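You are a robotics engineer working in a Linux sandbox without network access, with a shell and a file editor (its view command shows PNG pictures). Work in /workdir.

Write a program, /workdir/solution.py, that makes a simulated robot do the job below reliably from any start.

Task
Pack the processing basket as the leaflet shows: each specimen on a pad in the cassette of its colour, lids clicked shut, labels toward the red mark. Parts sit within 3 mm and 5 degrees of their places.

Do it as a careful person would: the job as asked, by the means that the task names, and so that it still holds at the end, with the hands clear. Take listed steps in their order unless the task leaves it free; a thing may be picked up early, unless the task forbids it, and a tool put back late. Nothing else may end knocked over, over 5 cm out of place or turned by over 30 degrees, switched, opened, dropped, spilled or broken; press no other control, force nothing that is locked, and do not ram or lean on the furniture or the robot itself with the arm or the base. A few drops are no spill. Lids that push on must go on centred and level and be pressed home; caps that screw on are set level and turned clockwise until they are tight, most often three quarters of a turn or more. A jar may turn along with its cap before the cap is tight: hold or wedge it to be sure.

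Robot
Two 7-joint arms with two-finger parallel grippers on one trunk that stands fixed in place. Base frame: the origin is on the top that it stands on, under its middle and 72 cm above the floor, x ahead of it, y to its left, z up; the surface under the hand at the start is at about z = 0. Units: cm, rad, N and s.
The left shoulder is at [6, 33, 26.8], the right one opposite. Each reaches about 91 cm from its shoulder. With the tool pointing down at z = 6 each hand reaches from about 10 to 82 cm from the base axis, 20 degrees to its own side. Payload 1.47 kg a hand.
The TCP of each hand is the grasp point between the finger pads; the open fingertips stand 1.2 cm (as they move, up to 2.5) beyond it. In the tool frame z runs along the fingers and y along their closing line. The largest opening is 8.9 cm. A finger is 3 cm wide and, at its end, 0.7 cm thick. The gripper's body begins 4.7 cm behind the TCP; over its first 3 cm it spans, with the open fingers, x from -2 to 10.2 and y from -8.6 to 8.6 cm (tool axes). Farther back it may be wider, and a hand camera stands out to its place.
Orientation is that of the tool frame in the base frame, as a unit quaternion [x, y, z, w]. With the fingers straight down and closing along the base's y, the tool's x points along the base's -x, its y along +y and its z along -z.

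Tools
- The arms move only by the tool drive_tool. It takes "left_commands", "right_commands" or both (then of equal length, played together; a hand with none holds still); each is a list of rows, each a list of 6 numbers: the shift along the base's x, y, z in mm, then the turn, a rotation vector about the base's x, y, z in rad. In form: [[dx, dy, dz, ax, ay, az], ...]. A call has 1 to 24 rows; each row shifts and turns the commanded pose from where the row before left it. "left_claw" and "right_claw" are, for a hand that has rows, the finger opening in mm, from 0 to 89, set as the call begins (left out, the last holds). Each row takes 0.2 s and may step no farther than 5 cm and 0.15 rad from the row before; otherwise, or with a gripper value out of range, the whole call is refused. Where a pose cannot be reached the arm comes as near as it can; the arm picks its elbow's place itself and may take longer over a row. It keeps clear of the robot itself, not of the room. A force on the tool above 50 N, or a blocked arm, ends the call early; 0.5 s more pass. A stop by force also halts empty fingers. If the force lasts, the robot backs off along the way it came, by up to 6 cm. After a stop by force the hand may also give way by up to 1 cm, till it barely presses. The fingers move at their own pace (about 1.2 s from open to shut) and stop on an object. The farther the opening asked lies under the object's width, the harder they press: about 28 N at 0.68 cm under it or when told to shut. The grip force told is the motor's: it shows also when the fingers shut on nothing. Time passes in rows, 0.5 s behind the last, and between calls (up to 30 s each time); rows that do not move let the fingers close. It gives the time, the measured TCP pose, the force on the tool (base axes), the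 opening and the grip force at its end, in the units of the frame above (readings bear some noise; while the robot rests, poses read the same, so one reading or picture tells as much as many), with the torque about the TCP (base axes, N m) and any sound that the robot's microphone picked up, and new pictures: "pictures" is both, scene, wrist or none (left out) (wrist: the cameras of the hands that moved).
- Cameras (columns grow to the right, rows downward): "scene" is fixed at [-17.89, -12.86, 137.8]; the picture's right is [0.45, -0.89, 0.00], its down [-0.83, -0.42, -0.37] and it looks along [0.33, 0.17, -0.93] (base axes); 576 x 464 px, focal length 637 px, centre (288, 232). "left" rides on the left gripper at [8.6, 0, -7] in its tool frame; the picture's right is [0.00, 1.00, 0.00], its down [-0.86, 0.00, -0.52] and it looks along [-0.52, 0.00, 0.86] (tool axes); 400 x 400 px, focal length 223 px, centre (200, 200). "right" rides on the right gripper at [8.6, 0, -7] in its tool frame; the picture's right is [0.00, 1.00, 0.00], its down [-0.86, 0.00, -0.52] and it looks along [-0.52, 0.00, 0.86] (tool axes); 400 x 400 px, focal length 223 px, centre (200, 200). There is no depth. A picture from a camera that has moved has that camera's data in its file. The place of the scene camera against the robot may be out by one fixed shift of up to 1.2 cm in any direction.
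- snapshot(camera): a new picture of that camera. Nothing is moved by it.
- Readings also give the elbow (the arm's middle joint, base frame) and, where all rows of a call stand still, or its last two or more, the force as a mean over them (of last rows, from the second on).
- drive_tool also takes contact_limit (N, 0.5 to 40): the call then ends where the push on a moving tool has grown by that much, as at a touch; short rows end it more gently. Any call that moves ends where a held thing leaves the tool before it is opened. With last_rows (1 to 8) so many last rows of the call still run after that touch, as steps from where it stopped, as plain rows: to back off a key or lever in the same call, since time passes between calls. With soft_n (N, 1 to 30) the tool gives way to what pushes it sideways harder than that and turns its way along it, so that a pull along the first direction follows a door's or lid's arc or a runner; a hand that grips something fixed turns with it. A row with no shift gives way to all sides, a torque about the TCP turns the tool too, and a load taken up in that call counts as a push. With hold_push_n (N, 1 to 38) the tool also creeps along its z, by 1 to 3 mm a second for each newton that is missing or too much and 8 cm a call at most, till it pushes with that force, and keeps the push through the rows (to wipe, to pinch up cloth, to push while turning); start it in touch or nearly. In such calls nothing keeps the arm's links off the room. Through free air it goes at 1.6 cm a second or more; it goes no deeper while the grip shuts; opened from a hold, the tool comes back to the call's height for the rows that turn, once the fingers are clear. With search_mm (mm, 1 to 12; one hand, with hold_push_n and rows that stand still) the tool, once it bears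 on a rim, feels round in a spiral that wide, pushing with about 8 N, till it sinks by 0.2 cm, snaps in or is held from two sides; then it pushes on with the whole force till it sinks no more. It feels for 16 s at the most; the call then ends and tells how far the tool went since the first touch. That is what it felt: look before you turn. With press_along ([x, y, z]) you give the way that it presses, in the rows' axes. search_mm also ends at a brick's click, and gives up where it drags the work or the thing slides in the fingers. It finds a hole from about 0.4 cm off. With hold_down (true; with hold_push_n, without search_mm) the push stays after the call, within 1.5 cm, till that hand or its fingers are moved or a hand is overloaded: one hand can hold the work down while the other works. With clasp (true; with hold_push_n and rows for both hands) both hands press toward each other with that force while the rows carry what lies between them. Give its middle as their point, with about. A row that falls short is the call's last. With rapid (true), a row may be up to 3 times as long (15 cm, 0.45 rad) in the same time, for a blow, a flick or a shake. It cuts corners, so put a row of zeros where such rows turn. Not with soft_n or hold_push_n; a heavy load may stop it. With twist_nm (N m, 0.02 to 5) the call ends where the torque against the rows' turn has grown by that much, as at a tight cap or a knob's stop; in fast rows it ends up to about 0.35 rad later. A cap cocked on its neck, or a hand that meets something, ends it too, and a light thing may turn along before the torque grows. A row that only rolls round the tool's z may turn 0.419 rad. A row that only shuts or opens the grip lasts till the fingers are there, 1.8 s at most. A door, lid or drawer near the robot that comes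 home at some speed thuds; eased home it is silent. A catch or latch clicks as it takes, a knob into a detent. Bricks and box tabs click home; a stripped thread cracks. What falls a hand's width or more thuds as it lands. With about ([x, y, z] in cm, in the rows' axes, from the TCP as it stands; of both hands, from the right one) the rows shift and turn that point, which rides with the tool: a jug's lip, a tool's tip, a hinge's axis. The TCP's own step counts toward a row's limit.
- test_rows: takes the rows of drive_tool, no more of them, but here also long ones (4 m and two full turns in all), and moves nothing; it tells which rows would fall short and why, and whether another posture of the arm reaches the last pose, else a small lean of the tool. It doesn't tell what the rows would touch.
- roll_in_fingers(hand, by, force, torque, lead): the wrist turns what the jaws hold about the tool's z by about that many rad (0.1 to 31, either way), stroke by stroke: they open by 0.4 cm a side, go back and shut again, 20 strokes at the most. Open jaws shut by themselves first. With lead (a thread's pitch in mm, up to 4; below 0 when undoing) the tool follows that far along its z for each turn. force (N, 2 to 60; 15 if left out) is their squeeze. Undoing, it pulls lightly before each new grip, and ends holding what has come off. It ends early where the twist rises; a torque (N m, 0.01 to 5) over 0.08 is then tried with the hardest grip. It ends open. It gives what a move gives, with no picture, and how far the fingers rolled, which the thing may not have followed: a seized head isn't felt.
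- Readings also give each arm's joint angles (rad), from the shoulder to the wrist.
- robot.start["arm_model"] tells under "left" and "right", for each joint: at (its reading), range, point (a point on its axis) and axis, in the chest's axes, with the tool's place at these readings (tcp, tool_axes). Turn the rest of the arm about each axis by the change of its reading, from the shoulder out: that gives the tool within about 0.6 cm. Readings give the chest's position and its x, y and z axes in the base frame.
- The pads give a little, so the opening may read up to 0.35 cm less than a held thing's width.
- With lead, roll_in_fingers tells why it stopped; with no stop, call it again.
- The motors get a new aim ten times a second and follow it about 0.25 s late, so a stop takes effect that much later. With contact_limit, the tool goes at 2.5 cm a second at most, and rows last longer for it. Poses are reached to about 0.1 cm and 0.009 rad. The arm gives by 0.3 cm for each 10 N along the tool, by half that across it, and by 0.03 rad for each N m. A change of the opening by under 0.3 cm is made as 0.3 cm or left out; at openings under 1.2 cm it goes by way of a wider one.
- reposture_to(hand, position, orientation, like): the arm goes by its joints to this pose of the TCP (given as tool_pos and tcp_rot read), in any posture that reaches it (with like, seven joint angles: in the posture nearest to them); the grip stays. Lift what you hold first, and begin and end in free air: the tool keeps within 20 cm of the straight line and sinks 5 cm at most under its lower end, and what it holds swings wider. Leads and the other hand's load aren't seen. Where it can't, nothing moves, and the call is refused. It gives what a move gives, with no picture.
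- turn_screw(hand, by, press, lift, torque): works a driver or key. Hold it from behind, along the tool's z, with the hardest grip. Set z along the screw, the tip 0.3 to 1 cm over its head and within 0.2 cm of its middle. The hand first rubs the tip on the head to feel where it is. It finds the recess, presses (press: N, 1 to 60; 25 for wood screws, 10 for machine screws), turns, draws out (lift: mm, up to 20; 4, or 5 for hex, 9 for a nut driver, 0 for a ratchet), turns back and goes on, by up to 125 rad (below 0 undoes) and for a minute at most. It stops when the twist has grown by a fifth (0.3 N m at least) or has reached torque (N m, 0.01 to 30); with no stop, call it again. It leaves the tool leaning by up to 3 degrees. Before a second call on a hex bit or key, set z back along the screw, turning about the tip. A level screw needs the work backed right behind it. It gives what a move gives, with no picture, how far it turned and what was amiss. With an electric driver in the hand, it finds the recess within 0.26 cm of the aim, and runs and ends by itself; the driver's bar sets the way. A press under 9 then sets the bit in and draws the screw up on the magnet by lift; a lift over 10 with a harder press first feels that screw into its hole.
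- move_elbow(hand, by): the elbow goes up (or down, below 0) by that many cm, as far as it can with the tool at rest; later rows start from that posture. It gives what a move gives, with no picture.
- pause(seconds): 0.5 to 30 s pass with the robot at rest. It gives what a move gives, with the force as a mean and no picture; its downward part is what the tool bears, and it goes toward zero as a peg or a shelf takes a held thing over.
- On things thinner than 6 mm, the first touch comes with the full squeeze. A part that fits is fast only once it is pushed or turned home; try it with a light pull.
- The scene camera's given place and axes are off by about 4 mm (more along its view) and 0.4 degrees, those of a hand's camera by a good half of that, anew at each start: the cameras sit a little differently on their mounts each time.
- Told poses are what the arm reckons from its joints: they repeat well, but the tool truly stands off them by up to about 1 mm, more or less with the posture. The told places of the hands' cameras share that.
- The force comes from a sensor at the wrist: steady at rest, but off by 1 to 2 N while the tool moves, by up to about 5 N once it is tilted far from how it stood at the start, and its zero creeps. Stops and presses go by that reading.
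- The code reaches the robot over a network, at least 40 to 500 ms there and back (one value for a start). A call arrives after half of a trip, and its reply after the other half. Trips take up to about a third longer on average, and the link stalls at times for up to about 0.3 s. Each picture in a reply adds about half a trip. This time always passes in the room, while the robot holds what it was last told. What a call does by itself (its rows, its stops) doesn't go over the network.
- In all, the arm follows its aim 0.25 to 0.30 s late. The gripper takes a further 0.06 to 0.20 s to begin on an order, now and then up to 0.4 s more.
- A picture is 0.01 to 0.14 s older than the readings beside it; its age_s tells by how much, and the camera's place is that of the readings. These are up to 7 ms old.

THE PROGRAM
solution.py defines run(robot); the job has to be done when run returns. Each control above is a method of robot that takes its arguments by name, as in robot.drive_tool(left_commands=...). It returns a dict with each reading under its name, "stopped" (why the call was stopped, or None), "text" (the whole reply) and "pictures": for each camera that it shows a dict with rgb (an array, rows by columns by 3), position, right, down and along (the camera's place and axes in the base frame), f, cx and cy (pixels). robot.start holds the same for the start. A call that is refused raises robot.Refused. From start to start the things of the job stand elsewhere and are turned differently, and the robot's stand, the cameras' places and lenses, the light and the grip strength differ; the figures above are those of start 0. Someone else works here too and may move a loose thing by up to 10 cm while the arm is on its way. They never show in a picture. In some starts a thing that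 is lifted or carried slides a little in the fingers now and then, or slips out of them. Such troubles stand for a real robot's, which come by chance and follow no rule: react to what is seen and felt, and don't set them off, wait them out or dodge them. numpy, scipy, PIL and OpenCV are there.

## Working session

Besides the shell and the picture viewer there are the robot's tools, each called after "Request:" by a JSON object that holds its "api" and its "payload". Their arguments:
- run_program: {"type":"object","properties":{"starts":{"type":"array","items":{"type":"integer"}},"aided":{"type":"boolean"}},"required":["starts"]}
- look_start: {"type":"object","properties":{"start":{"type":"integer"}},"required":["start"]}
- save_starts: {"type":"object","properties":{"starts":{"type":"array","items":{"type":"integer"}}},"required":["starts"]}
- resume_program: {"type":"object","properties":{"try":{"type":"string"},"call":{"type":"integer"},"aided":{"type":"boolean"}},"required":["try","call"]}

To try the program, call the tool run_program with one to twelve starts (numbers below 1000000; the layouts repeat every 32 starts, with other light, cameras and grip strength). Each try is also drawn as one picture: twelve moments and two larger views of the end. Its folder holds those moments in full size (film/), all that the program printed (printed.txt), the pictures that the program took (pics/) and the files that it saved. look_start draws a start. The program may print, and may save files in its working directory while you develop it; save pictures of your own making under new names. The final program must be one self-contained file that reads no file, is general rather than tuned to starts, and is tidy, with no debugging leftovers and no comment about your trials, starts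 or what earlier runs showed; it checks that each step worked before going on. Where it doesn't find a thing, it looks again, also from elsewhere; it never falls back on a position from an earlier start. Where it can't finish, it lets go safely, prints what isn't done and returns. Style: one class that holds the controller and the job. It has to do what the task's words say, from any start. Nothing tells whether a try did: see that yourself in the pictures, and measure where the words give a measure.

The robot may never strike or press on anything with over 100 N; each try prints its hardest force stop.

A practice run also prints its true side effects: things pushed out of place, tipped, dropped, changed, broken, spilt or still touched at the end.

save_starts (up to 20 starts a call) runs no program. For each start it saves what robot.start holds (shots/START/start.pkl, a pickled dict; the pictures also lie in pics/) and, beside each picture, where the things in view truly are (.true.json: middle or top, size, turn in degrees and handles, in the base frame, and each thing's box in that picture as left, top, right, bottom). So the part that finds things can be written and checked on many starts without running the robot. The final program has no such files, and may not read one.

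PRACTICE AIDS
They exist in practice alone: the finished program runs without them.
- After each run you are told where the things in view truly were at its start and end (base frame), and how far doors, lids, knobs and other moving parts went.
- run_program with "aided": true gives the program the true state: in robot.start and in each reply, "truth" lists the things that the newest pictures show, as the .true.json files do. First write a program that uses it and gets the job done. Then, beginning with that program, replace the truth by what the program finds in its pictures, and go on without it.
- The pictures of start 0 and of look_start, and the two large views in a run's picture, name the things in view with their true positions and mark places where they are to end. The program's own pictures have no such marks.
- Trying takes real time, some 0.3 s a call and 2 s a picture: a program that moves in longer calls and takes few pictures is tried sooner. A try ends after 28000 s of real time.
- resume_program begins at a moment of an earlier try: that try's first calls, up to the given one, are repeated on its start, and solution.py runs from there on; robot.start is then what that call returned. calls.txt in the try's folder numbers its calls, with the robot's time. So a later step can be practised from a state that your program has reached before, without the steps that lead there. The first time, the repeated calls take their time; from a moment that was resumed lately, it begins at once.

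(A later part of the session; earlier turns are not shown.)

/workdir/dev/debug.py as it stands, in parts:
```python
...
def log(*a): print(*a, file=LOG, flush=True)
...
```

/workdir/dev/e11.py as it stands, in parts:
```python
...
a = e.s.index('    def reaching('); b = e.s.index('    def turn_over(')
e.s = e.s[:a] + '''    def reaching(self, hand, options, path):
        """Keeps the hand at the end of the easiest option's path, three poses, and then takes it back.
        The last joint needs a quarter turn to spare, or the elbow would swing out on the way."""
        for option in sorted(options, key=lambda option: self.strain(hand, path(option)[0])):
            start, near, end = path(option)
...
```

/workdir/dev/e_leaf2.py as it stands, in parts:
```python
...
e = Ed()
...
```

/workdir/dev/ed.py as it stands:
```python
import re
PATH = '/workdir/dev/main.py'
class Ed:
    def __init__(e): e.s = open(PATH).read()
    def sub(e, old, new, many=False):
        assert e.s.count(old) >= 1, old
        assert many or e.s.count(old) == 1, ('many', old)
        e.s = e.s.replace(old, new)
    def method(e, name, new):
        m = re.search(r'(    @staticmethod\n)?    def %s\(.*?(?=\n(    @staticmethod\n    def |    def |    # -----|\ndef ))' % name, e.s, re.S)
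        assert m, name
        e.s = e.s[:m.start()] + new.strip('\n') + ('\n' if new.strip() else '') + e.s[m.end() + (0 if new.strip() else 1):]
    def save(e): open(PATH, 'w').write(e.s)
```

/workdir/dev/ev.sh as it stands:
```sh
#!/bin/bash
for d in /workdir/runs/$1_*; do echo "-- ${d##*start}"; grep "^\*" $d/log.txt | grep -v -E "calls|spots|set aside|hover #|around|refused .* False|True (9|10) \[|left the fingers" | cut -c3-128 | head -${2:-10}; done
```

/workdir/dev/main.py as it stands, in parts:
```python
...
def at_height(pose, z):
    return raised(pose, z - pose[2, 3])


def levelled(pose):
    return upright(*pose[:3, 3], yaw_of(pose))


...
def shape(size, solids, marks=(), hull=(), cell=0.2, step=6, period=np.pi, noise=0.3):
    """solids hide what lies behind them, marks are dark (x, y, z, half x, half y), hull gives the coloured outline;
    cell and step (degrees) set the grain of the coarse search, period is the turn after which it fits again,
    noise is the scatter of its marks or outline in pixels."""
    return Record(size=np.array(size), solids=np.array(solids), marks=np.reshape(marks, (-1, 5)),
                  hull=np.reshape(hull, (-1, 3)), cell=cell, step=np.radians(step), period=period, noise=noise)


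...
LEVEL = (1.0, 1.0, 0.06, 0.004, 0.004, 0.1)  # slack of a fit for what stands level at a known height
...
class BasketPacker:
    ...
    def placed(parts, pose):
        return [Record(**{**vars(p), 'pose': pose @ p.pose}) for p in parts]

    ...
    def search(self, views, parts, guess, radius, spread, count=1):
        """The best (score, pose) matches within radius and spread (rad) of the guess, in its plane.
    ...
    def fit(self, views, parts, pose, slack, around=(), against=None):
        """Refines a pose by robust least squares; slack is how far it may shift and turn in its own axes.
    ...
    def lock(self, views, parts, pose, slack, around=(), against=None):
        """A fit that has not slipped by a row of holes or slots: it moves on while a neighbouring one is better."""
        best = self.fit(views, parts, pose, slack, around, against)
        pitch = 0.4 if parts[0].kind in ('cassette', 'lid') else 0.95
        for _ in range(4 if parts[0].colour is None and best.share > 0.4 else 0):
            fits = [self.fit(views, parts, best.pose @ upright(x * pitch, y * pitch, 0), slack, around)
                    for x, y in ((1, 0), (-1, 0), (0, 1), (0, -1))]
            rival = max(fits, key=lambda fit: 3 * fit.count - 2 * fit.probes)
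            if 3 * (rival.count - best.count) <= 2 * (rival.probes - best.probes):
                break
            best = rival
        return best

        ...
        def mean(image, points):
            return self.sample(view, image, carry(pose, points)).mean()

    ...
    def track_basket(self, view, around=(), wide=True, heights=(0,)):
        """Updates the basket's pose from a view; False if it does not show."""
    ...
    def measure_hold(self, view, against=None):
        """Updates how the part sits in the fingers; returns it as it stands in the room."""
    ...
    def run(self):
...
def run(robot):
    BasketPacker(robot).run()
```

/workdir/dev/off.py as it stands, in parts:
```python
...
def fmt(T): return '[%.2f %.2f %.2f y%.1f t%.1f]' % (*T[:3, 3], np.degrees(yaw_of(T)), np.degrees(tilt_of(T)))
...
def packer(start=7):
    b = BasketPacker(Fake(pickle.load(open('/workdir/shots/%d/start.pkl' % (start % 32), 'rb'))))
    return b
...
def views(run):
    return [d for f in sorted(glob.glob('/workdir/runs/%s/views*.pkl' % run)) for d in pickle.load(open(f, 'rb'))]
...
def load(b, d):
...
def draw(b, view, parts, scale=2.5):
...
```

```bash
cd /workdir; grep -B2 'passed its limit' runs/0[3-5][0-9]_*/log.txt | cut -c1-260 | head -40; echo; grep -h 'gauge' runs/04[0-9]_*/log.txt runs/050*/log.txt | wc -l; grep -h 'press #' runs/04[0-9]_*/log.txt runs/050*/log.txt | wc -l; dev/ev.sh 050 8 | cut -c1-170 | head -70
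```

```text
runs/030_start124/log.txt-  #152 drive right t 259.2 [32.41, -29.64, 3.72] F [-2.8, -1.0, 6.0] w 5.45 0.9 q [-0.2 -0.3  0.3  3.1 -1.   0.1 -0.3]  stopped in row 7 (right hand): TOUCH 
runs/030_start124/log.txt-  #153 drive right t 260.3 [32.39, -29.64, 3.68] F [-4.2, -1.2, 8.5] w 5.47 1.7 q [-0.2 -0.3  0.3  3.1 -1.   0.2 -0.3]  stopped in row 1 (right hand): TOUCH 
runs/030_start124/log.txt:  #154 drive right t 262.0 [32.03, -29.58, 3.58] F [-7.8, -1.2, 16.2] w 4.44 15.0 q [-0.1 -0.3  0.2  3.1 -0.9  0.2 -0.4]  stopped in row 1 (right hand): the force on the tool passed its limit at 64 N (the readings are from after the s
--
runs/034_start129/log.txt-  v23 inspect 3:pad True [28.34 -31.47 1.10 y-83.5 t0.0] err [-0.16 -0.17  0.  ] yaw 0.5 tilt 0 (44/44)
runs/034_start129/log.txt-  v24 both [28.30 -31.40 1.14 y-83.4 t0.3] err [-0.2  -0.1   0.04] yaw 0.6 tilt 0 (88/88)
runs/034_start129/log.txt:  #91 drive right t 141.7 [28.3, -31.38, 3.59] F [0.1, -0.3, 0.6] w 4.03 0.0 q [ 0.1 -0.4 -0.   3.1 -0.   0.5 -0.1]  stopped in row 1 (right hand): the force on the tool passed its limit at 50 N (the readings are from after the stop) 
--
runs/034_start129/log.txt-  v25 inspect 3:pad True [28.03 -30.85 1.10 y-84.4 t0.0] err [-0.27 -0.15  0.  ] yaw 0.6 tilt 0 (44/44)
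runs/034_start129/log.txt-  v26 both [28.02 -30.78 1.18 y-84.2 t0.6] err [-0.28 -0.09  0.08] yaw 0.8 tilt 0 (88/88)
runs/034_start129/log.txt:  #102 drive right t 154.8 [28.08, -30.83, 3.62] F [0.2, -0.1, 0.7] w 3.51 0.1 q [ 0.1 -0.4  0.   3.1  0.   0.5 -0. ]  stopped in row 1 (right hand): the force on the tool passed its limit at 50 N (the readings are from after the stop
--
runs/034_start129/log.txt-  v220 inspect 16:lid True [36.75 -4.22 0.00 y-112.9 t0.0] err [ 8.85 -4.92 -3.2 ] yaw -82.9 tilt 0 (60/60)
runs/034_start129/log.txt-  v221 both [36.81 -4.21 -0.15 y-112.4 t0.8] err [ 8.9  -4.91 -3.35] yaw -82.4 tilt 0 (94/95)
runs/034_start129/log.txt:  #1061 drive right t 1576.9 [36.93, -4.27, 2.77] F [-1.2, -1.1, 5.9] w 3.74 0.1 q [ 0.7  0.2  0.1  2.4 -0.   0.5 -2. ]  stopped in row 1 (right hand): the force on the tool passed its limit at 50 N (the readings are from after the st
--
runs/039_start169/log.txt-  mount right True [ 0.15  0.01 -0.37] [-0.29 -0.61 -1.01] [18.79 -5.01 0.00 y74.6 t0.0] err [-0.01 -0.01 -0.05] yaw -0.4 tilt 0
runs/039_start169/log.txt-  #13 drive right t 27.6 [18.56, -5.02, 13.03] F [0.7, -0.1, -0.1] w 0.0 20.1 q [ 1.2 -0.4 -0.   2.7 -0.   0.8 -2.3]   
runs/039_start169/log.txt:  #17 drive right t 35.8 [20.28, 0.32, 4.19] F [0.4, 0.2, 0.5] w 0.0 0.0 q [ 1.1  0.   0.   2.6 -0.   0.5 -1.7]  stopped in row 9 (right hand): the force on the tool passed its limit at 50 N (the readings are from after the stop) 
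--
runs/039_start169/log.txt-  hover #145 3:pad right (0, 0) cost 0.0 [24.95 -24.32 14.01 y164.1 t11.5] [ 0.3 -0.7  0.   2.9  0.1  1.1  0.5] 19s
runs/039_start169/log.txt-  v33 both [22.28 -23.76 0.85 y-105.9 t9.0] err [-0.09  0.04 -0.05] yaw 0.1 tilt 10 (82/88)
runs/039_start169/log.txt:  #151 drive right t 252.6 [22.71, -23.85, 3.52] F [-0.1, -1.4, 3.9] w 4.03 0.7 q [ 0.4 -0.5  0.1  3.1  0.2  0.6  0.6]  stopped in row 1 (right hand): the force on the tool passed its limit at 50 N (the readings are from after the sto
--
runs/042_start182/log.txt-  mount right True [ 0.25 -0.11 -0.48] [-1.92  1.84  0.07] [18.86 -8.94 0.00 y-129.2 t0.0] err [-0.04 -0.04 -0.05] yaw -0.2 tilt 0
runs/042_start182/log.txt-  #29 drive right t 53.7 [18.86, -8.95, 12.98] F [0.1, 0.0, 0.2] w 0.0 22.5 q [ 1.1 -0.6 -0.   2.9  0.   0.9 -2.4]   
runs/042_start182/log.txt:  #33 drive right t 62.6 [15.38, -13.22, 4.23] F [-0.2, -0.2, 1.5] w 0.0 0.0 q [ 1.1 -0.5  0.   3.1  0.   0.5 -1.3]  stopped in row 10 (right hand): the force on the tool passed its limit at 50 N (the readings are from after the stop)
--
runs/043_start188/log.txt-  v42 basket True [24.55 -0.84 0.00 y-91.1 t0.0] err [ 0.05 -0.04 -0.05] yaw -0.1 tilt 0 (41/41)
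runs/043_start188/log.txt-  v43 hold 6:specimen [0.06 -0.02 0.08 y-0.2 t0.1] err [-0.01 -0.07 -0.06] yaw 0.1 tilt 0 (20/20)
runs/043_start188/log.txt:  #212 drive right t 335.0 [25.17, -4.94, 5.91] F [-0.1, 0.0, 0.6] w 3.79 9.3 q [ 0.9 -0.1  0.1  2.7  0.   0.5 -2.2]  stopped in row 9 (right hand): the force on the tool passed its limit at 50 N (the readings are from after the stop)
--
runs/044_start186/log.txt-*   hover #13 13:pad right (1, 0) cost 4.5 [23.52 -4.76 13.00 y72.2 t0.0] [ 1.  -0.3  0.1  2.7  0.   0.8  2.9] 19s
runs/044_start186/log.txt-  v5 both [23.46 -4.71 -0.12 y-107.7 t0.9]  (88/88)
runs/044_start186/log.txt:  #19 drive right t 799.4 [23.42, -4.68, 2.41] F [0.3, -0.4, 2.9] w 5.28 10.0 q [0.9 0.  0.1 2.7 0.  0.4 2.9]  stopped in row 1 (right hand): the force on the tool passed its limit at 50 N (the readings are from after the stop) 
--
runs/044_start186/log.txt-  v10 both [23.41 -4.61 -0.22 y-107.9 t0.1] err [ 0.01  0.09 -0.22] yaw 0.1 tilt 180 (88/88)
runs/044_start186/log.txt-  #47 drive right t 847.0 [23.39, -4.6, 2.38] F [0.2, -0.5, 1.5] w 5.32 17.5 q [0.9 0.  0.1 2.7 0.  0.4 2.9]   
runs/044_start186/log.txt:  #53 drive right t 861.2 [17.06, -9.65, 2.42] F [0.2, -0.4, 1.5] w 5.28 16.8 q [ 1.1 -0.2  0.   3.   0.   0.4  0.2]  stopped in row 12 (right hand): the force on the tool passed its limit at 50 N (the readings are from after the stop
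--

169
237
-- 221
  gauge left False 0.0 [ 0.13  0.05 -0.28]
  v24 examine 2:cassette [19.40 11.51 10.54 y8.4 t0.2] -> [19.97 12.71 1.27 y3.8 t4.5]  err [-0.06  0.03  0.11] yaw -0.2 tilt 
  v65 examine 8:lid [35.68 -9.78 10.45 y-81.2 t0.4] -> [36.50 -6.28 0.25 y-43.1 t6.3]  err [-5.42  8.05 -0.85] yaw 42.9 tilt 0
  lower 18:cover True 11 [-0.11 -0.12 -0.03]
-- 222
-- 223
  slide #228 6:specimen [-0.15 -0.08 0.00 y-0.0 t0.0] [-0.23 -0.12 -0.02  0.    0.  ]
  v111 examine 18:cover [37.45 21.12 2.93 y82.2 t0.0] -> [37.44 21.14 0.40 y-97.8 t0.0]  err [-0.06  0.04 -0.  ] yaw 0.2 tilt 
-- 224
  close_on failed #46 1:cassette (50/100)
  close_on failed #58 1:cassette (100/100)
  v23 examine 1:cassette [53.46 41.59 0.08 y-122.0 t0.1] -> [53.48 41.53 0.00 y-122.0 t0.0]  err [ 0.08  0.03 -0.05] yaw -0.0 
  v23 examine 1:cassette [44.50 40.79 11.30 y-122.5 t0.2] -> [53.48 41.53 0.00 y-122.0 t0.0]  err [ 0.08  0.03 -0.05] yaw -0.0
-- 225
  v91 hold 14:specimen [0.10 0.11 -0.07 y0.0 t7.6] err [ 0.03 -0.14  0.12] yaw -5.9 tilt 0 (18/22)
  slide #501 14:specimen [-0.08 0.35 0.00 y0.0 t0.0] [-0.08  0.4   0.08  0.    0.  ]
  v109 examine 16:lid [17.67 -10.55 -0.04 y-19.9 t0.6] -> [17.65 -10.59 0.00 y-19.9 t0.0] UPTURNED err [ -3.05 -15.39  -3.35] 
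  v109 examine 16:lid [20.94 -0.39 11.23 y-34.6 t0.6] -> [17.65 -10.59 0.00 y-19.9 t0.0] UPTURNED err [ -3.05 -15.39  -3.35] y
  v114 examine 16:lid [31.22 -17.98 16.53 y-108.6 t0.5] -> [29.22 -15.34 0.99 y-171.6 t14.7]  err [  8.59 -20.13  -2.21] yaw 3
  close_on failed #613 16:lid (120/120)
  v121 examine 16:lid [29.23 -15.36 0.93 y-171.7 t14.5] -> [29.26 -15.33 0.93 y-172.0 t14.5]  err [  8.64 -20.12  -2.28] yaw 3
  close_on failed #629 16:lid (120/120)
-- 226
  slide #215 5:specimen [-0.15 0.11 0.00 y0.0 t0.0] [-0.13  0.15 -0.02  0.    0.  ]
-- 227
-- 228
  lower 9:tier True 121 [ 0.09  0.3  -0.02]
  lower 18:cover True 69 [ 0.11  0.16 -0.03]
-- 229
  lower 18:cover True 12 [-0.16 -0.02  0.09]
-- 230
-- 231
  v46 hold 6:specimen [0.20 0.00 -0.05 y-0.2 t7.6] err [-0.07  0.09  0.1 ] yaw 0.1 tilt 0 (17/20)
  slide #254 6:specimen [-0.12 0.19 0.00 y0.0 t0.0] [-0.09  0.22 -0.02  0.    0.  ]
  close_on failed #484 13:pad (88/88)
  close_on failed #658 18:cover (199/352)
-- 249
  lower 18:cover True 13 [-0.02  0.02 -0.07]
```

```bash
cd /workdir; L=runs/050_start228/log.txt; grep -E "mount|gauge" $L | cut -c1-160; sed -n '/== 9:tier/,/== 10:/p' $L | cut -c1-175 | awk 'NR<=20 || /lower|seat|TRUE/'; sed -n '/== 9:tier/,/== 10:/p' $L | grep TOUCH | awk '{print $6,$7,$8}' | awk 'NR%2==0' | tr '\n' ' '; echo; sed -n '/== 18:cover/,$p' $L | cut -c1-175 | awk 'NR<=16 || /lower|seat|TRUE/'; sed -n '/== 18:cover/,$p' $L | grep TOUCH | awk '{print $6,$7,$8}' | awk 'NR%2==0' | tr '\n' ' '; echo; grep -h -E "^\* +lower (9|18)" runs/04[0-9]_*/log.txt runs/050*/log.txt | awk '{print $3,$4,$5}' | sort -k3 -n | tr '\n' ';'
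```

```text
  mount right True [-0.11 -0.18 -0.02] [ 1.48 -0.44  0.17] [19.06 -3.08 0.00 y71.5 t0.0] err [-0.04 -0.08 -0.05] yaw 0.5 tilt 0
  gauge right True 0.028 [-0.11 -0.19  0.  ]
  mount left True [0.14 0.05 0.4 ] [-2.14 -0.48 -0.85] [19.09 -3.01 0.00 y71.4 t0.0] err [-0.01 -0.01 -0.05] yaw 0.4 tilt 0
  gauge left True 0.018 [0.14 0.04 0.42]
== 9:tier None #297 t=484.3 real=1358
  v56 detect tier None 30 ['[44.76 24.03 0.49 y88.5 t0.2]']
  #302 drive left t 494.6 [41.04, 25.69, 27.92] F [-0.3, 0.0, 0.3] w 8.89 0.0 q [ 0.2 -0.4  0.   2.3 -0.   1.3  0. ]   
  hover #304 9:tier left (0, 0) cost 0.0 [44.72 24.06 13.02 y88.5 t0.2] [ 0.3 -0.1 -0.   2.5 -0.   0.8 -1.4] 19s
  v57 inspect 9:tier True [44.71 24.05 0.40 y88.6 t0.0] err [ 0.01 -0.05  0.  ] yaw 0.6 tilt 0 (212/212)
  v58 both [44.73 24.05 0.49 y88.6 t0.0] err [ 0.03 -0.04  0.09] yaw 0.6 tilt 0 (422/422)
  #311 drive left t 509.9 [44.7, 24.06, 2.94] F [-1.0, -0.1, 0.6] w 8.25 16.1 q [ 0.3  0.2 -0.   2.5  0.   0.5 -1.4]   
  v59 hold 9:tier [-0.00 -0.01 -0.06 y-0.0 t0.2] err [ 0.04 -0.    0.09] yaw -0.3 tilt 0 (205/206)
  v59 basket True [18.97 -3.37 -0.02 y71.4 t0.1] err [-0.13 -0.38 -0.07] yaw 0.4 tilt 0 (55/72)
  v60 hold 9:tier [0.00 0.01 -0.04 y0.0 t0.1] err [0.01 0.02 0.13] yaw 0.3 tilt 0 (205/207)
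  #321 drive left t 525.0 [19.01, -3.4, 10.25] F [-0.2, 0.1, 0.3] w 8.25 16.3 q [ 0.7 -0.1  0.5  2.5  0.1  0.7 -0.7]  stopped in row 7 (left hand): TOUCH 
  #322 drive left t 526.3 [19.02, -3.41, 10.25] F [0.0, -0.2, 0.2] w 8.25 16.2 q [ 0.7 -0.1  0.5  2.5  0.1  0.7 -0.7]  stopped in row 3 (left hand): TOUCH 
  #324 drive left t 529.2 [18.87, -3.39, 10.28] F [0.1, -0.5, -1.4] w 8.25 17.1 q [ 0.7 -0.1  0.5  2.5  0.1  0.7 -0.7]  stopped in row 6 (left hand): TOUCH 
  #325 drive left t 530.5 [18.86, -3.38, 10.25] F [0.0, -0.5, 0.0] w 8.25 16.5 q [ 0.7 -0.1  0.5  2.5  0.1  0.7 -0.7]  stopped in row 3 (left hand): TOUCH 
  #328 drive left t 534.6 [19.07, -3.51, 10.25] F [-0.2, -0.4, 0.0] w 8.25 16.6 q [ 0.7 -0.1  0.5  2.5  0.1  0.7 -0.7]  stopped in row 6 (left hand): TOUCH 
  #329 drive left t 535.9 [19.07, -3.51, 10.25] F [0.0, -0.2, 0.3] w 8.25 16.3 q [ 0.7 -0.1  0.5  2.5  0.1  0.7 -0.7]  stopped in row 3 (left hand): TOUCH 
  #332 drive left t 539.8 [18.95, -3.5, 10.24] F [-0.3, -0.1, -0.1] w 8.25 17.0 q [ 0.7 -0.1  0.5  2.5  0.1  0.7 -0.7]  stopped in row 5 (left hand): TOUCH 
  #333 drive left t 541.1 [18.95, -3.51, 10.24] F [-0.5, 0.1, 0.4] w 8.25 16.5 q [ 0.7 -0.1  0.5  2.5  0.1  0.7 -0.7]  stopped in row 3 (left hand): TOUCH 
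  #337 drive left t 546.1 [19.03, -3.32, 10.31] F [-0.1, -0.3, -1.5] w 8.25 16.5 q [ 0.7 -0.1  0.5  2.5  0.1  0.7 -0.7]  stopped in row 5 (left hand): TOUCH 
  #338 drive left t 547.4 [19.03, -3.31, 10.29] F [-0.2, 0.0, -1.3] w 8.25 16.1 q [ 0.7 -0.1  0.5  2.5  0.1  0.7 -0.7]  stopped in row 3 (left hand): TOUCH 
*   lower 9:tier True 121 [ 0.09  0.3  -0.02]
  v61 seat 9:tier True [0.28 0.01 0.07 y0.1 t0.2] err [-0.05 -0.    0.15] yaw 0.5 tilt 0 (164/164)
  TRUE 9:tier [-0.09 -0.03 -0.1   0.    0.  ]
[19.02, -3.41, 10.25] [18.86, -3.38, 10.25] [19.07, -3.51, 10.25] [18.95, -3.51, 10.24] [19.03, -3.31, 10.29] [19.06, -3.44, 10.26] [18.99, -3.34, 10.26] [18.86, -3.27, 10.26] [19.15, -3.5, 10.24] [18.85, -3.39, 10.25] [19.14, -3.23, 10.12] [18.85, -3.5, 10.26] [19.14, -3.13, 10.01] [18.94, -3.56, 10.25] [19.05, -3.11, 10.02] [19.08, -3.55, 10.22] [18.89, -3.23, 10.22] [19.12, -3.49, 10.22] [18.96, -3.28, 10.22] [18.74, -3.25, 10.24] [19.28, -3.48, 10.24] [18.68, -3.37, 10.24] [19.24, -3.41, 10.2] [18.73, -3.45, 10.22] [19.26, -3.29, 10.15] [18.77, -3.55, 10.2] [19.19, -3.18, 10.05] [18.91, -3.67, 10.23] [19.06, -3.13, 9.94] [18.97, -3.64, 10.22] [19.07, -3.08, 6.43] 
== 18:cover None #725 t=1133.7 real=3632
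  v106 detect cover None 30 ['[34.44 24.27 0.50 y88.6 t0.5]']
  #730 drive left t 1143.9 [41.07, 25.72, 27.96] F [0.1, -0.2, 0.0] w 2.74 0.1 q [ 0.2 -0.4  0.   2.3 -0.   1.3  0. ]   
  hover #732 18:cover left (0, 0) cost 0.0 [34.54 24.33 13.04 y88.6 t0.5] [ 0.3 -0.4 -0.   2.8  0.   0.8 -1.3] 12s
  v107 inspect 18:cover True [34.41 24.31 0.40 y88.6 t0.0] err [-0.09  0.01 -0.  ] yaw 0.6 tilt 0 (199/199)
  v108 both [34.42 24.33 0.51 y88.6 t0.2] err [-0.08  0.03  0.11] yaw 0.6 tilt 0 (349/349)
  #738 drive left t 1157.5 [34.4, 24.34, 3.9] F [-0.3, -0.6, 0.4] w 1.41 19.7 q [ 0.3 -0.1 -0.   2.9 -0.   0.4 -1.3]   
  v109 hold 18:cover [-0.03 -0.04 -0.21 y-0.1 t0.2] err [ 0.03 -0.01  0.12] yaw 0.1 tilt 0 (120/121)
  v109 basket True [19.04 -3.23 0.04 y71.1 t0.2] err [-0.06 -0.24 -0.01] yaw 0.1 tilt 0 (108/108)
  v110 hold 18:cover [-0.01 -0.02 -0.17 y-0.0 t0.2] err [-0.01  0.03  0.12] yaw 0.2 tilt 0 (120/120)
  #748 drive left t 1171.6 [18.99, -3.26, 11.23] F [-0.2, -0.1, 0.3] w 1.41 19.6 q [ 1.1 -0.1  0.2  2.5  0.   0.7 -0.7]  stopped in row 8 (left hand): TOUCH 
  #749 drive left t 1172.9 [18.99, -3.26, 11.23] F [-0.1, -0.2, 0.5] w 1.41 19.6 q [ 1.1 -0.1  0.2  2.5  0.   0.7 -0.7]  stopped in row 3 (left hand): TOUCH 
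  #751 drive left t 1175.9 [19.01, -3.17, 11.08] F [0.4, 0.8, -0.7] w 1.41 18.9 q [ 1.1 -0.1  0.2  2.5  0.   0.7 -0.7]  stopped in row 6 (left hand): TOUCH 
  #752 drive left t 1177.2 [19.0, -3.16, 11.07] F [0.1, 0.6, -0.4] w 1.41 19.9 q [ 1.1 -0.1  0.2  2.5  0.   0.7 -0.7]  stopped in row 3 (left hand): TOUCH 
  #756 drive left t 1182.0 [19.18, -3.26, 11.12] F [0.6, 0.4, -0.3] w 1.41 19.5 q [ 1.  -0.1  0.2  2.5  0.   0.7 -0.7]  stopped in row 5 (left hand): TOUCH 
  #757 drive left t 1183.4 [19.17, -3.25, 11.11] F [0.4, 0.5, 0.1] w 1.41 19.6 q [ 1.  -0.1  0.2  2.5  0.   0.7 -0.7]  stopped in row 3 (left hand): TOUCH 
*   lower 18:cover True 69 [ 0.11  0.16 -0.03]
  v111 seat 18:cover True [0.17 -0.03 -0.02 y0.3 t0.2] err [-0.08 -0.    0.11] yaw 0.4 tilt 0 (178/178)
  TRUE 18:cover [-0.06 -0.13 -0.1   0.    0.  ]
[18.99, -3.26, 11.23] [19.0, -3.16, 11.07] [19.17, -3.25, 11.11] [18.99, -3.35, 11.21] [19.08, -3.13, 11.05] [19.02, -3.42, 11.21] [19.04, -3.11, 11.0] [18.87, -3.25, 11.22] [19.13, -3.32, 11.2] [18.85, -3.3, 11.23] [19.17, -3.16, 11.0] [18.94, -3.4, 11.22] [19.15, -3.11, 10.85] [18.94, -3.42, 11.23] [19.13, -3.09, 10.01] 
18:cover True 9;18:cover True 9;9:tier True 9;9:tier True 9;9:tier True 9;9:tier True 9;9:tier True 9;9:tier True 9;9:tier True 9;9:tier True 9;9:tier True 9;9:tier True 9;18:cover True 10;18:cover True 10;9:tier True 10;18:cover True 11;18:cover True 11;18:cover True 11;9:tier True 11;18:cover True 12;18:cover True 12;18:cover True 13;18:cover True 13;18:cover True 13;18:cover True 14;9:tier True 17;9:tier True 17;9:tier True 17;9:tier True 18;18:cover True 20;9:tier True 20;9:tier True 21;9:tier True 22;18:cover True 24;9:tier True 24;18:cover True 25;18:cover True 40;18:cover True 41;18:cover True 56;18:cover True 69;9:tier True 121;
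```

```bash
cd /workdir/dev; cat > t228.py <<'E'
from off import *
V=views('050_start228'); b=packer(228); d=V[59]; v=load(b,d)
held=b.measure_hold(v); prior=b.basket
print('prior',fmt(prior))
f=b.fit([v],b.packed,prior,LEVEL,[held]); print('fit prior',fmt(f.pose),f.count,f.probes)
s,p=b.search([v],b.packed,at_height(levelled(prior),0),1.5,0.08)[0]; print('search',s,fmt(p))
g=b.fit([v],b.packed,p,LEVEL,[held]); print('fit search',fmt(g.pose),g.count,g.probes)
g2=b.lock([v],b.packed,p,LEVEL,[held]); print('lock',fmt(g2.pose),g2.count,g2.probes)
cv2.imwrite('/tmp/a.png',np.hstack([draw(b,v,b.placed(b.packed,x.pose)+[held],1.8) for x in (f,g2)]))
E
python3 t228.py; cd ..; grep -h 'basket True' runs/04[0-9]_*/log.txt runs/050*/log.txt | grep ' err ' | python3 -c "
import sys,re,numpy as np
R=[]
for l in sys.stdin:
    m=re.search(r'v(\d+) .*err \[(.*?)\].*\((\d+)/(\d+)\)',l)
    if m and int(m[1])>14: e=np.array(m[2].split(),float); R.append((np.hypot(*e[:2]),int(m[3]),int(m[4])))
R=np.array(R); print(len(R),np.percentile(R[:,0],(50,90,99,99.9)))
print([tuple(np.round(r,2).tolist()) for r in R[np.argsort(-R[:,0])][:40]])
print((R[:,1]/R[:,2]<0.9).sum())
"
```

```text
prior [19.10 -3.05 -0.04 y71.6 t0.3]
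fit prior [19.10 -3.02 0.00 y71.7 t0.4] 73 73
search 0.36281874775886536 [18.99 -3.39 0.00 y71.6 t0.0]
fit search [18.97 -3.37 -0.02 y71.4 t0.1] 55 72
lock [18.97 -3.37 -0.02 y71.4 t0.1] 55 72
1778 [0.07071068 0.1603122  0.55338005 0.93343452]
[(0.93, 35.0, 41.0), (0.93, 35.0, 41.0), (0.93, 34.0, 41.0), (0.93, 34.0, 41.0), (0.93, 35.0, 41.0), (0.92, 35.0, 41.0), (0.92, 35.0, 41.0), (0.92, 35.0, 41.0), (0.92, 35.0, 41.0), (0.91, 34.0, 41.0), (0.91, 35.0, 41.0), (0.9, 34.0, 41.0), (0.86, 35.0, 41.0), (0.86, 34.0, 41.0), (0.86, 35.0, 41.0), (0.86, 35.0, 41.0), (0.85, 34.0, 41.0), (0.83, 34.0, 41.0), (0.47, 99.0, 99.0), (0.47, 207.0, 207.0), (0.45, 153.0, 153.0), (0.45, 205.0, 205.0), (0.44, 205.0, 205.0), (0.44, 39.0, 39.0), (0.43, 92.0, 92.0), (0.41, 38.0, 38.0), (0.41, 39.0, 39.0), (0.41, 38.0, 38.0), (0.4, 55.0, 72.0), (0.4, 206.0, 206.0), (0.4, 39.0, 39.0), (0.4, 39.0, 39.0), (0.39, 38.0, 38.0), (0.38, 208.0, 208.0), (0.38, 88.0, 90.0), (0.38, 167.0, 171.0), (0.37, 210.0, 210.0), (0.36, 208.0, 208.0), (0.36, 208.0, 208.0), (0.36, 98.0, 98.0)]
45
```

View /tmp/a.png

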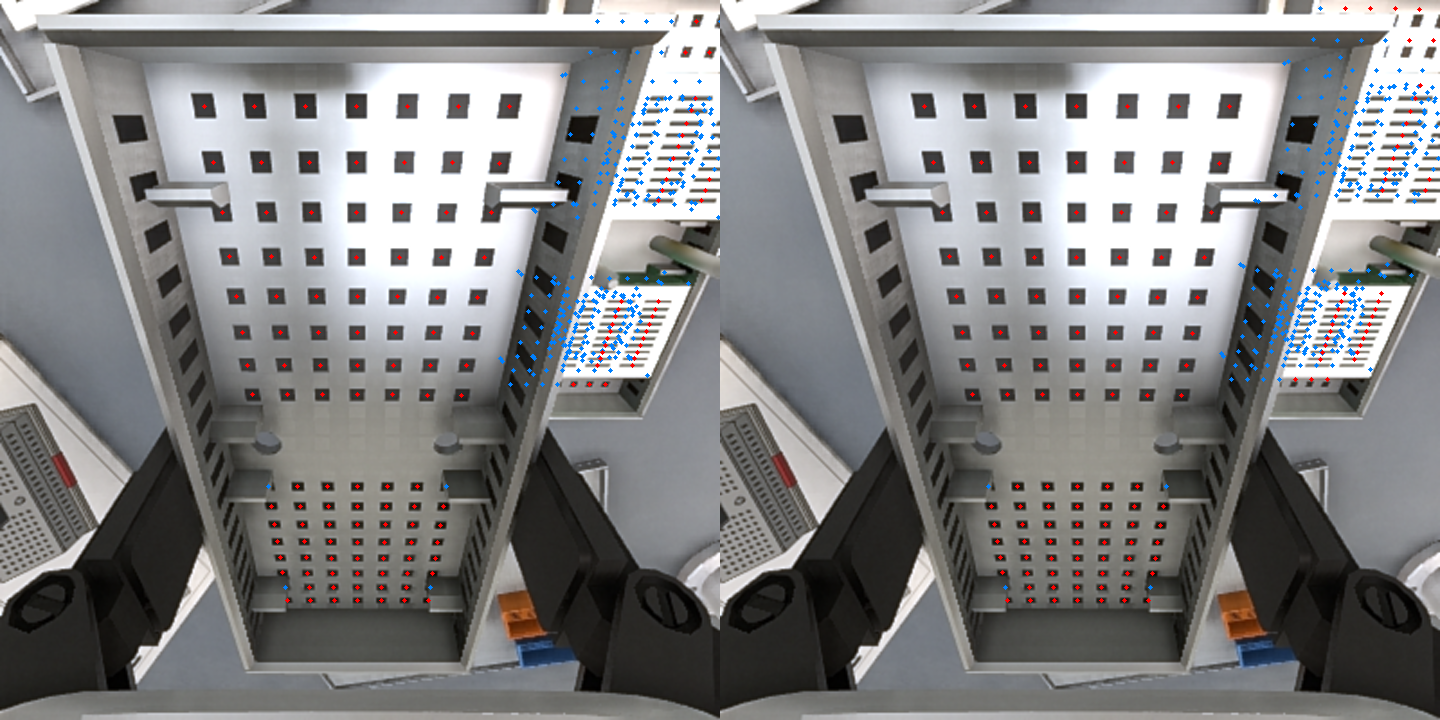

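```bash
cd /workdir; python3 - <<'E'
import sys,re,numpy as np,glob
for f in sorted(glob.glob('runs/04[0-9]_*/log.txt')+glob.glob('runs/050*/log.txt')):
    R=[]
    for l in open(f):
        m=re.search(r'v(\d+) basket True.*err \[(.*?)\].*\((\d+)/(\d+)\)',l)
        if m and int(m[1])>14: e=np.array(m[2].split(),float); R.append((int(m[1]),round(float(np.hypot(*e[:2])),2),int(m[3]),int(m[4])))
    bad=[r for r in R if r[1]>0.25 or r[2]<0.85*r[3]]
    if bad: print(f[5:17],len(R),len(bad),bad[:6])
E
```

```text
042_start174 46 3 [(15, 0.26, 211, 211), (16, 0.3, 205, 205), (17, 0.36, 211, 211)]
042_start175 45 3 [(15, 0.45, 205, 205), (16, 0.47, 207, 207), (17, 0.44, 205, 205)]
042_start176 45 3 [(16, 0.29, 209, 209), (100, 0.27, 101, 101), (102, 0.26, 41, 41)]
042_start178 46 1 [(16, 0.26, 207, 207)]
042_start179 47 2 [(15, 0.3, 207, 207), (16, 0.27, 206, 206)]
042_start182 46 3 [(15, 0.36, 208, 208), (16, 0.36, 218, 218), (17, 0.36, 208, 208)]
042_start183 45 3 [(15, 0.28, 210, 210), (16, 0.26, 220, 220), (17, 0.37, 210, 210)]
042_start184 45 3 [(15, 0.38, 208, 208), (16, 0.4, 206, 206), (17, 0.36, 208, 208)]
043_start190 34 3 [(23, 0.27, 95, 95), (106, 0.26, 101, 101), (108, 0.27, 99, 99)]
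044_start186 3 1 [(30, 0.29, 83, 100)]
047_start218 46 27 [(48, 0.03, 75, 101), (49, 0.01, 77, 101), (71, 0.86, 35, 41), (73, 0.86, 34, 41), (75, 0.85, 34, 41), (80, 0.83, 34, 41)]
050_start228 33 17 [(59, 0.4, 55, 72), (65, 0.34, 207, 207), (67, 0.36, 125, 125), (71, 0.38, 167, 171), (73, 0.38, 88, 90), (76, 0.45, 153, 153)]
```

```bash
cd /workdir/dev; python3 - <<'E'
from ed import Ed
e=Ed()
e.sub('''        pitch = 0.4 if parts[0].kind in ('cassette', 'lid') else 0.95
''','''        pitches = {0.4 if p.kind in ('cassette', 'lid') else 0.95 for p in parts if len(p.shape.marks)}
''')
e.sub('''                    for x, y in ((1, 0), (-1, 0), (0, 1), (0, -1))]
            rival''','''                    for pitch in pitches for x, y in ((1, 0), (-1, 0), (0, 1), (0, -1))]
            rival''')
e.save()
E
cat > t_track2.py <<'E'
from off import *
import re
from multiprocessing import Pool
cv2.setNumThreads(1)
def one(run):
    name=run.split('/')[-1]; n=int(name.split('start')[1]); V=views(name); b=packer(n); out=[]; ts=[]
    for l in open(run+'/log.txt'):
        m=re.search(r'v(\d+) basket True \[(\S+) (\S+)',l)
        if m and (d:=V[int(m[1])])['held']:
            v=load(b,d)
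            try: held=b.measure_hold(v)
            except Setback: continue
            t=time.time(); ok=b.track_basket(v,[held]); ts.append(time.time()-t)
            diff=norm(b.basket[:2,3]-(float(m[2]),float(m[3])))
            tr=[x for x in d['truth'] or [] if 'processing' in x['name']]
            if diff>0.03 or not ok: out.append((int(m[1]),ok,round(diff,2),tr and round(norm(b.basket[:2,3]-tr[0]['centre'][:2]),2)))
    return name,len(ts),'%.1fs'%np.mean(ts),out
if __name__=='__main__':
    for r in Pool(4).imap(one,sorted(r for a in sys.argv[1:] for r in glob.glob('/workdir/runs/%s_*' % a))): print(*r)
E
nproc; time OMP_NUM_THREADS=1 OPENBLAS_NUM_THREADS=1 python3 t_track2.py 047 050
```

```text
2
047_start209 18 1.1s []
047_start210 18 1.2s []
047_start211 18 1.4s []
047_start212 18 1.2s []
047_start213 18 1.2s []
047_start214 18 1.2s []
047_start215 18 1.2s []
047_start216 18 1.3s []
047_start217 18 1.1s []
047_start218 43 0.6s []
047_start219 18 1.2s []
047_start220 18 1.2s []
050_start221 18 1.1s []
050_start222 18 1.2s []
050_start223 18 1.2s []
050_start224 18 1.2s []
050_start225 18 1.2s []
050_start226 18 1.2s []
050_start227 18 1.1s []
050_start228 18 1.2s [(59, True, np.float64(0.38), np.float64(0.01))]
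050_start229 18 1.2s []
050_start230 18 1.2s []
050_start231 18 1.1s []
050_start249 18 1.0s []
real	2m28.002s
user	4m42.379s
sys	0m0.715s
```

```bash
cd /workdir; sed -n '/== 1:cassette/,/== 2:/p' runs/050_start224/log.txt | grep -v detect | cut -c1-200 | head -24; echo; sed -n '/== 16:lid/,/== 17:/p' runs/050_start225/log.txt | grep -v detect | cut -c1-200 | head -60
```

```text
== 1:cassette yellow #38 t=94.5 real=226
  #41 drive left t 101.0 [40.12, 43.8, 28.04] F [0.0, -0.1, -0.3] w 5.89 0.1 q [-0.3 -0.4 -0.   2.3 -0.   1.3  0. ]   
  hover #43 1:cassette left (0, 0) cost 0.0 [33.18 52.62 13.00 y-2.9 t0.0] [-0.7 -0.3  0.   2.7  0.   0.8  2.5] 14s
  v11 inspect 1:cassette True [32.93 52.49 0.40 y-90.8 t0.0] err [ 0.03  0.09 -0.05] yaw 0.2 tilt 0 (32/68)
  v12 both [32.93 52.49 0.49 y-90.8 t0.2] err [-7.97  1.69  0.04] yaw 1.2 tilt 0 (50/100)
*   close_on failed #46 1:cassette (50/100)
  hover #49 1:cassette left (0, 0) cost 0.0 [32.93 52.49 13.00 y-0.8 t0.0] [-0.7 -0.3  0.   2.7  0.   0.8  2.5] 8s
  v13 inspect 1:cassette True [40.86 50.94 0.40 y-91.8 t0.0] err [-0.04  0.14 -0.05] yaw 0.2 tilt 0 (46/60)
  hover #52 1:cassette left (0, 0) cost 0.0 [40.86 50.94 13.00 y-1.8 t0.0] [-0.5 -0.1 -0.   2.5 -0.   0.8  2.6] 8s
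  v14 inspect 1:cassette True [40.90 50.94 0.40 y-91.8 t0.0] err [ 0.    0.14 -0.05] yaw 0.2 tilt 0 (31/68)
  v15 both [40.92 50.91 0.43 y-92.0 t0.4] err [ 0.02  0.11 -0.02] yaw 0.0 tilt 0 (100/100)
  #57 drive left t 129.0 [40.93, 50.98, 4.3] F [-0.2, -0.2, 0.5] w 5.89 0.4 q [-0.5  0.1 -0.   2.5  0.   0.5  2.6]  stopped in row 13 (left hand): TOUCH 
  #58 drive left t 130.5 [40.91, 50.96, 4.32] F [-0.1, -0.1, 0.5] w 5.89 0.1 q [-0.5  0.1 -0.   2.5  0.   0.5  2.6]  stopped in row 3 (left hand): TOUCH 
*   close_on failed #58 1:cassette (100/100)
  #61 drive left t 143.0 [46.15, 45.48, 24.1] F [-0.3, 0.0, -0.4] w 8.88 0.1 q [-0.3 -0.2 -0.   2.2 -0.   1.1  0. ]   
*   v17 spots 1:cassette left 8 ['[43.47 21.11 0.00 y-2.9 t0.0]'] 48s
  #65 drive left t 147.8 [46.17, 20.62, 24.05] F [-0.2, -0.2, -0.3] w 8.16 0.0 q [ 0.3 -0.2  0.   2.2  0.   1.1 -0. ]   
*   hover #69 1:cassette left (1, 0) cost 4.5 [40.92 50.91 13.00 y88.0 t0.0] [-0.5 -0.1  0.   2.5  0.   0.8 -2.1] 69s
  v18 inspect 1:cassette True [40.89 50.92 0.40 y-91.8 t0.0] err [-0.01  0.12 -0.05] yaw 0.2 tilt 0 (29/63)
  v19 both [40.90 50.92 0.46 y-92.0 t0.6] err [-0.01  0.11  0.01] yaw -0.0 tilt 0 (102/102)
  #75 drive left t 167.4 [40.97, 50.96, 2.21] F [-0.1, 0.0, -0.1] w 7.49 21.7 q [-0.5  0.2  0.   2.5  0.   0.4 -2.1]   
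  #78 repos left t 172.9 [44.53, 40.82, 13.11] F [0.0, -3.4, -1.0] w 6.64 0.1 q [-0.3 -0.1  0.1  2.5  0.   0.8 -2.3]  stopped (left hand): the held thing left the tool 
* SETBACK #79 v20 1:cassette the cassette left the fingers
*   set aside #79 1:cassette [44.50 40.79 11.30 y-122.5 t0.2] ASTRAY

== 16:lid None #542 t=839.8 real=2635
  #543 drive right t 842.3 [25.26, -3.65, 13.94] F [0.4, 0.1, 0.2] w 6.16 0.0 q [ 0.9 -0.3  0.1  2.6  0.   0.8 -0.1]   
  hover #545 16:lid right (0, 0) cost 0.0 [43.65 -21.51 13.00 y-173.6 t0.0] [ 0.3 -0.1 -0.   2.5 -0.   0.8  0.2] 12s
  v100 inspect 16:lid True [43.68 -21.58 1.10 y-83.8 t0.0] err [ 22.98 -26.38  -2.1 ] yaw -53.8 tilt 0 (60/60)
  v101 both [43.64 -21.59 1.01 y-83.8 t0.5] err [ 22.94 -26.39  -2.19] yaw -53.8 tilt 0 (120/120)
  #552 drive right t 856.1 [43.59, -21.63, 3.55] F [0.3, 0.2, 0.6] w 5.2 18.7 q [ 0.3  0.1 -0.   2.5  0.   0.5  0.2]   
  #555 repos right t 861.1 [20.89, -0.41, 13.68] F [1.0, -0.1, -0.2] w 4.44 0.1 q [ 1.1 -0.2  0.   2.6 -0.   0.8  0.2]  stopped (right hand): the held thing left the tool 
* SETBACK #556 v102 16:lid the lid left the fingers
  v103 both [22.32 4.83 3.24 y-29.5 t0.0] err [1.62 0.03 0.04] yaw 0.5 tilt 0 (0/0)
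  v103 both [27.86 1.66 3.24 y-29.7 t0.0] err [ 7.16 -3.14  0.04] yaw 0.3 tilt 0 (0/0)
  v107 both [20.50 3.45 3.25 y-29.5 t0.0] err [-0.2  -1.35  0.05] yaw 0.5 tilt 0 (0/0)
  around [] 0s
*   v109 examine 16:lid [17.67 -10.55 -0.04 y-19.9 t0.6] -> [17.65 -10.59 0.00 y-19.9 t0.0] UPTURNED err [ -3.05 -15.39  -3.35] yaw 10.1 tilt 0 235s
*   v109 examine 16:lid [20.94 -0.39 11.23 y-34.6 t0.6] -> [17.65 -10.59 0.00 y-19.9 t0.0] UPTURNED err [ -3.05 -15.39  -3.35] yaw 10.1 tilt 0 405s
  #575 drive left t 1011.7 [35.24, 2.86, 23.95] F [-0.4, 0.3, -0.3] w 8.88 0.1 q [ 0.8 -0.2  0.   2.2  0.   1.1 -0. ]   
*   v110 spots 16:lid left 8 ['[41.13 3.94 0.00 y6.3 t0.0]'] 80s
  #578 drive right t 1015.5 [28.79, -45.44, 30.03] F [0.8, 0.6, 0.1] w 6.16 0.0 q [-0.5 -0.8 -0.   2.5 -0.   1.4  0. ]   
  hover #580 16:lid right (0, 0) cost 0.0 [17.65 -10.59 13.00 y-109.9 t0.0] [ 1.1 -0.7  0.   2.9  0.   0.9 -0.1] 95s
  v112 both [17.68 -10.59 -0.12 y-20.1 t0.0] err [ -3.02 -15.39  -3.47] yaw 9.9 tilt 0 (103/104)
  #587 drive right t 1029.1 [17.6, -10.57, 2.26] F [0.5, 0.6, 0.5] w 5.2 19.0 q [ 1.1 -0.2  0.   3.   0.   0.3 -0.1]   
  #589 drive left t 1032.0 [28.83, 45.43, 29.97] F [-0.5, 0.3, -0.3] w 7.4 0.1 q [-0.5 -0.8 -0.   2.5 -0.   1.4  0. ]   
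  #591 repos right t 1035.5 [31.23, -17.98, 18.79] F [0.9, 1.6, 1.5] w 4.44 0.0 q [ 0.5 -0.6  0.   2.7  0.   1.   0.8] thud stopped (right hand): the held thing left the tool 
* SETBACK #592 v113 16:lid the upturned lid left the fingers
  around [] 0s
*   v114 examine 16:lid [31.22 -17.98 16.53 y-108.6 t0.5] -> [29.22 -15.34 0.99 y-171.6 t14.7]  err [  8.59 -20.13  -2.21] yaw 38.4 tilt 0 23s
  #599 drive right t 1051.9 [35.24, -2.9, 23.95] F [0.5, 0.3, -0.1] w 8.88 0.0 q [ 0.7 -0.2  0.1  2.2  0.   1.1 -0. ]   
*   v117 spots 16:lid right 8 ['[15.75 -12.85 0.00 y6.3 t0.0]'] 33s
  #605 drive right t 1058.8 [46.11, -45.39, 23.96] F [0.6, 0.5, 0.0] w 6.2 0.1 q [-0.3 -0.2 -0.   2.2 -0.   1.1  0. ]   
  hover #607 16:lid right (0, 0) cost 0.9 [32.69 -14.98 14.28 y-81.5 t14.7] [ 0.5 -0.2 -0.   2.5  0.1  1.1 -1.3] 48s
  v119 both [29.23 -15.36 0.93 y-171.7 t14.5] err [  8.61 -20.16  -2.28] yaw 38.3 tilt 0 (120/120)
  #612 drive right t 1070.1 [29.96, -15.24, 3.8] F [0.8, 0.4, -0.4] w 6.2 0.1 q [ 0.6 -0.   0.   2.7  0.2  0.7 -1.3]  stopped in row 12 (right hand): TOUCH 
  #613 drive right t 1071.3 [29.98, -15.23, 3.8] F [0.1, 0.3, 1.0] w 6.2 0.0 q [ 0.6 -0.   0.   2.7  0.2  0.7 -1.3]  stopped in row 3 (right hand): TOUCH 
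*   close_on failed #613 16:lid (120/120)
  v121 both [29.22 0.20 3.24 y-29.7 t0.0] err [ 8.52 -4.6   0.04] yaw 0.3 tilt 0 (0/0)
  around [] 0s
*   v121 examine 16:lid [29.23 -15.36 0.93 y-171.7 t14.5] -> [29.26 -15.33 0.93 y-172.0 t14.5]  err [  8.64 -20.12  -2.28] yaw 38.0 tilt 0 16s
  hover #620 16:lid right (0, 0) cost 1.4 [32.68 -14.97 14.26 y-81.8 t14.5] [ 0.5 -0.2 -0.   2.5  0.1  1.1 -1.2] 19s
  v123 both [29.27 -15.34 0.92 y-171.9 t14.5] err [  8.65 -20.13  -2.29] yaw 38.1 tilt 0 (120/120)
  #625 drive right t 1092.4 [30.04, -15.15, 3.79] F [0.4, 0.8, 1.2] w 6.2 0.0 q [ 0.6 -0.   0.   2.7  0.2  0.7 -1.3]  stopped in row 12 (right hand): TOUCH 
  #626 drive right t 1093.9 [30.07, -15.16, 3.76] F [0.2, 0.4, 1.0] w 6.2 0.1 q [ 0.6 -0.   0.   2.7  0.2  0.7 -1.3]  stopped in row 3 (right hand): TOUCH 
  #628 drive right t 1096.2 [30.09, -15.14, 3.98] F [1.0, 0.6, -0.5] w 4.48 0.1 q [ 0.6 -0.   0.   2.6  0.2  0.7 -1.3]   
  #629 drive right t 1097.4 [30.09, -15.14, 3.98] F [1.1, 0.6, -0.6] w 6.2 0.1 q [ 0.6 -0.   0.   2.6  0.2  0.7 -1.3]   
*   close_on failed #629 16:lid (120/120)
  around [] 0s
*   v125 examine 16:lid [29.27 -15.34 0.92 y-171.9 t14.5] -> [29.30 -15.32 0.95 y-172.4 t14.4]  err [  8.68 -20.11  -2.26] yaw 37.6 tilt 0 16s
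  #635 drive right t 1110.0 [28.56, -19.76, 16.0] F [0.9, 1.1, -0.1] w 7.2 0.0 q [ 0.5 -0.7 -0.   2.8 -0.   1.  -2. ]   
*   hover #637 16:lid right (1, 0) cost 5.1 [30.97 -15.20 13.26 y7.6 t3.0] [ 0.6 -0.4 -0.   2.7  0.   0.9 -2.7] 25s
  v127 both [29.32 -15.33 0.90 y-172.4 t14.3] err [  8.69 -20.12  -2.31] yaw 37.6 tilt 0 (120/120)
  #644 drive right t 1123.0 [30.5, -15.15, 3.04] F [1.0, 0.6, -0.1] w 6.2 16.6 q [ 0.6 -0.1 -0.   2.8  0.1  0.4 -2.7]   
  #653 drive right t 1141.7 [15.17, -12.82, 2.36] F [0.8, 0.2, 0.6] w 6.2 16.8 q [ 1.1 -0.3  0.   3.   0.3  0.5  0.7]  stopped in row 13 (right hand): TOUCH 
  #654 drive right t 1142.8 [15.18, -12.81, 2.36] F [1.0, 0.4, 0.1] w 6.2 16.2 q [ 1.1 -0.3  0.   3.   0.3  0.5  0.7]  stopped in row 2 (right hand): TOUCH 
  #655 drive right t 1143.8 [15.18, -12.81, 2.35] F [0.9, 0.6, -0.2] w 6.92 0.1 q [ 1.1 -0.3  0.   3.   0.3  0.5  0.7]   
*   set aside #656 16:lid [15.80 -12.75 -0.01 y6.4 t0.1] 
  #658 drive right t 1148.5 [17.53, -12.53, 13.96] F [1.1, 0.6, -0.4] w 6.24 0.1 q [ 0.9 -0.6  0.   2.8  0.2  1.1  0.7]   
  hover #660 16:lid right (0, 0) cost 0.0 [15.83 -12.74 13.01 y-83.6 t0.1] [ 1.1 -0.8 -0.   3.  -0.   1.  -0.6] 13s
  v128 inspect 16:lid True [15.68 -12.75 0.00 y6.1 t0.0] err [ -5.02 -17.55  -3.2 ] yaw 36.1 tilt 0 (60/60)
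  v129 both [15.70 -12.79 -0.08 y6.0 t0.1] err [ -5.   -17.58  -3.28] yaw 36.0 tilt 0 (120/120)
  #666 drive right t 1161.4 [15.69, -12.78, 2.52] F [0.9, 0.7, 0.2] w 5.2 16.6 q [ 1.1 -0.3  0.   3.1  0.   0.4 -0.6]   
  v130 hold 16:lid [-0.03 0.02 0.10 y-0.0 t0.1] err [-2.47 -4.26  8.13] yaw 0.0 tilt 0 (60/60)
  v130 basket True [23.91 2.14 0.03 y-29.8 t0.0] err [ 0.01  0.04 -0.02] yaw 0.2 tilt 0 (41/41)
```

```bash
cd /workdir; python3 dev/lint.py; awk 'length>120' dev/main.py; cp dev/main.py dev/main_v20.py; cp dev/main.py solution.py; grep -n -E "open\(|truth|pickle|print\(" solution.py; python3 -c "import solution"
```

```text
never called __init__
unknown attrs set()
unused top []
long lines [] lines 1575
1559:            print('The basket is packed.')
1562:            print(f'Stopped: {problem}. Not packed:', ', '.join(left))
```

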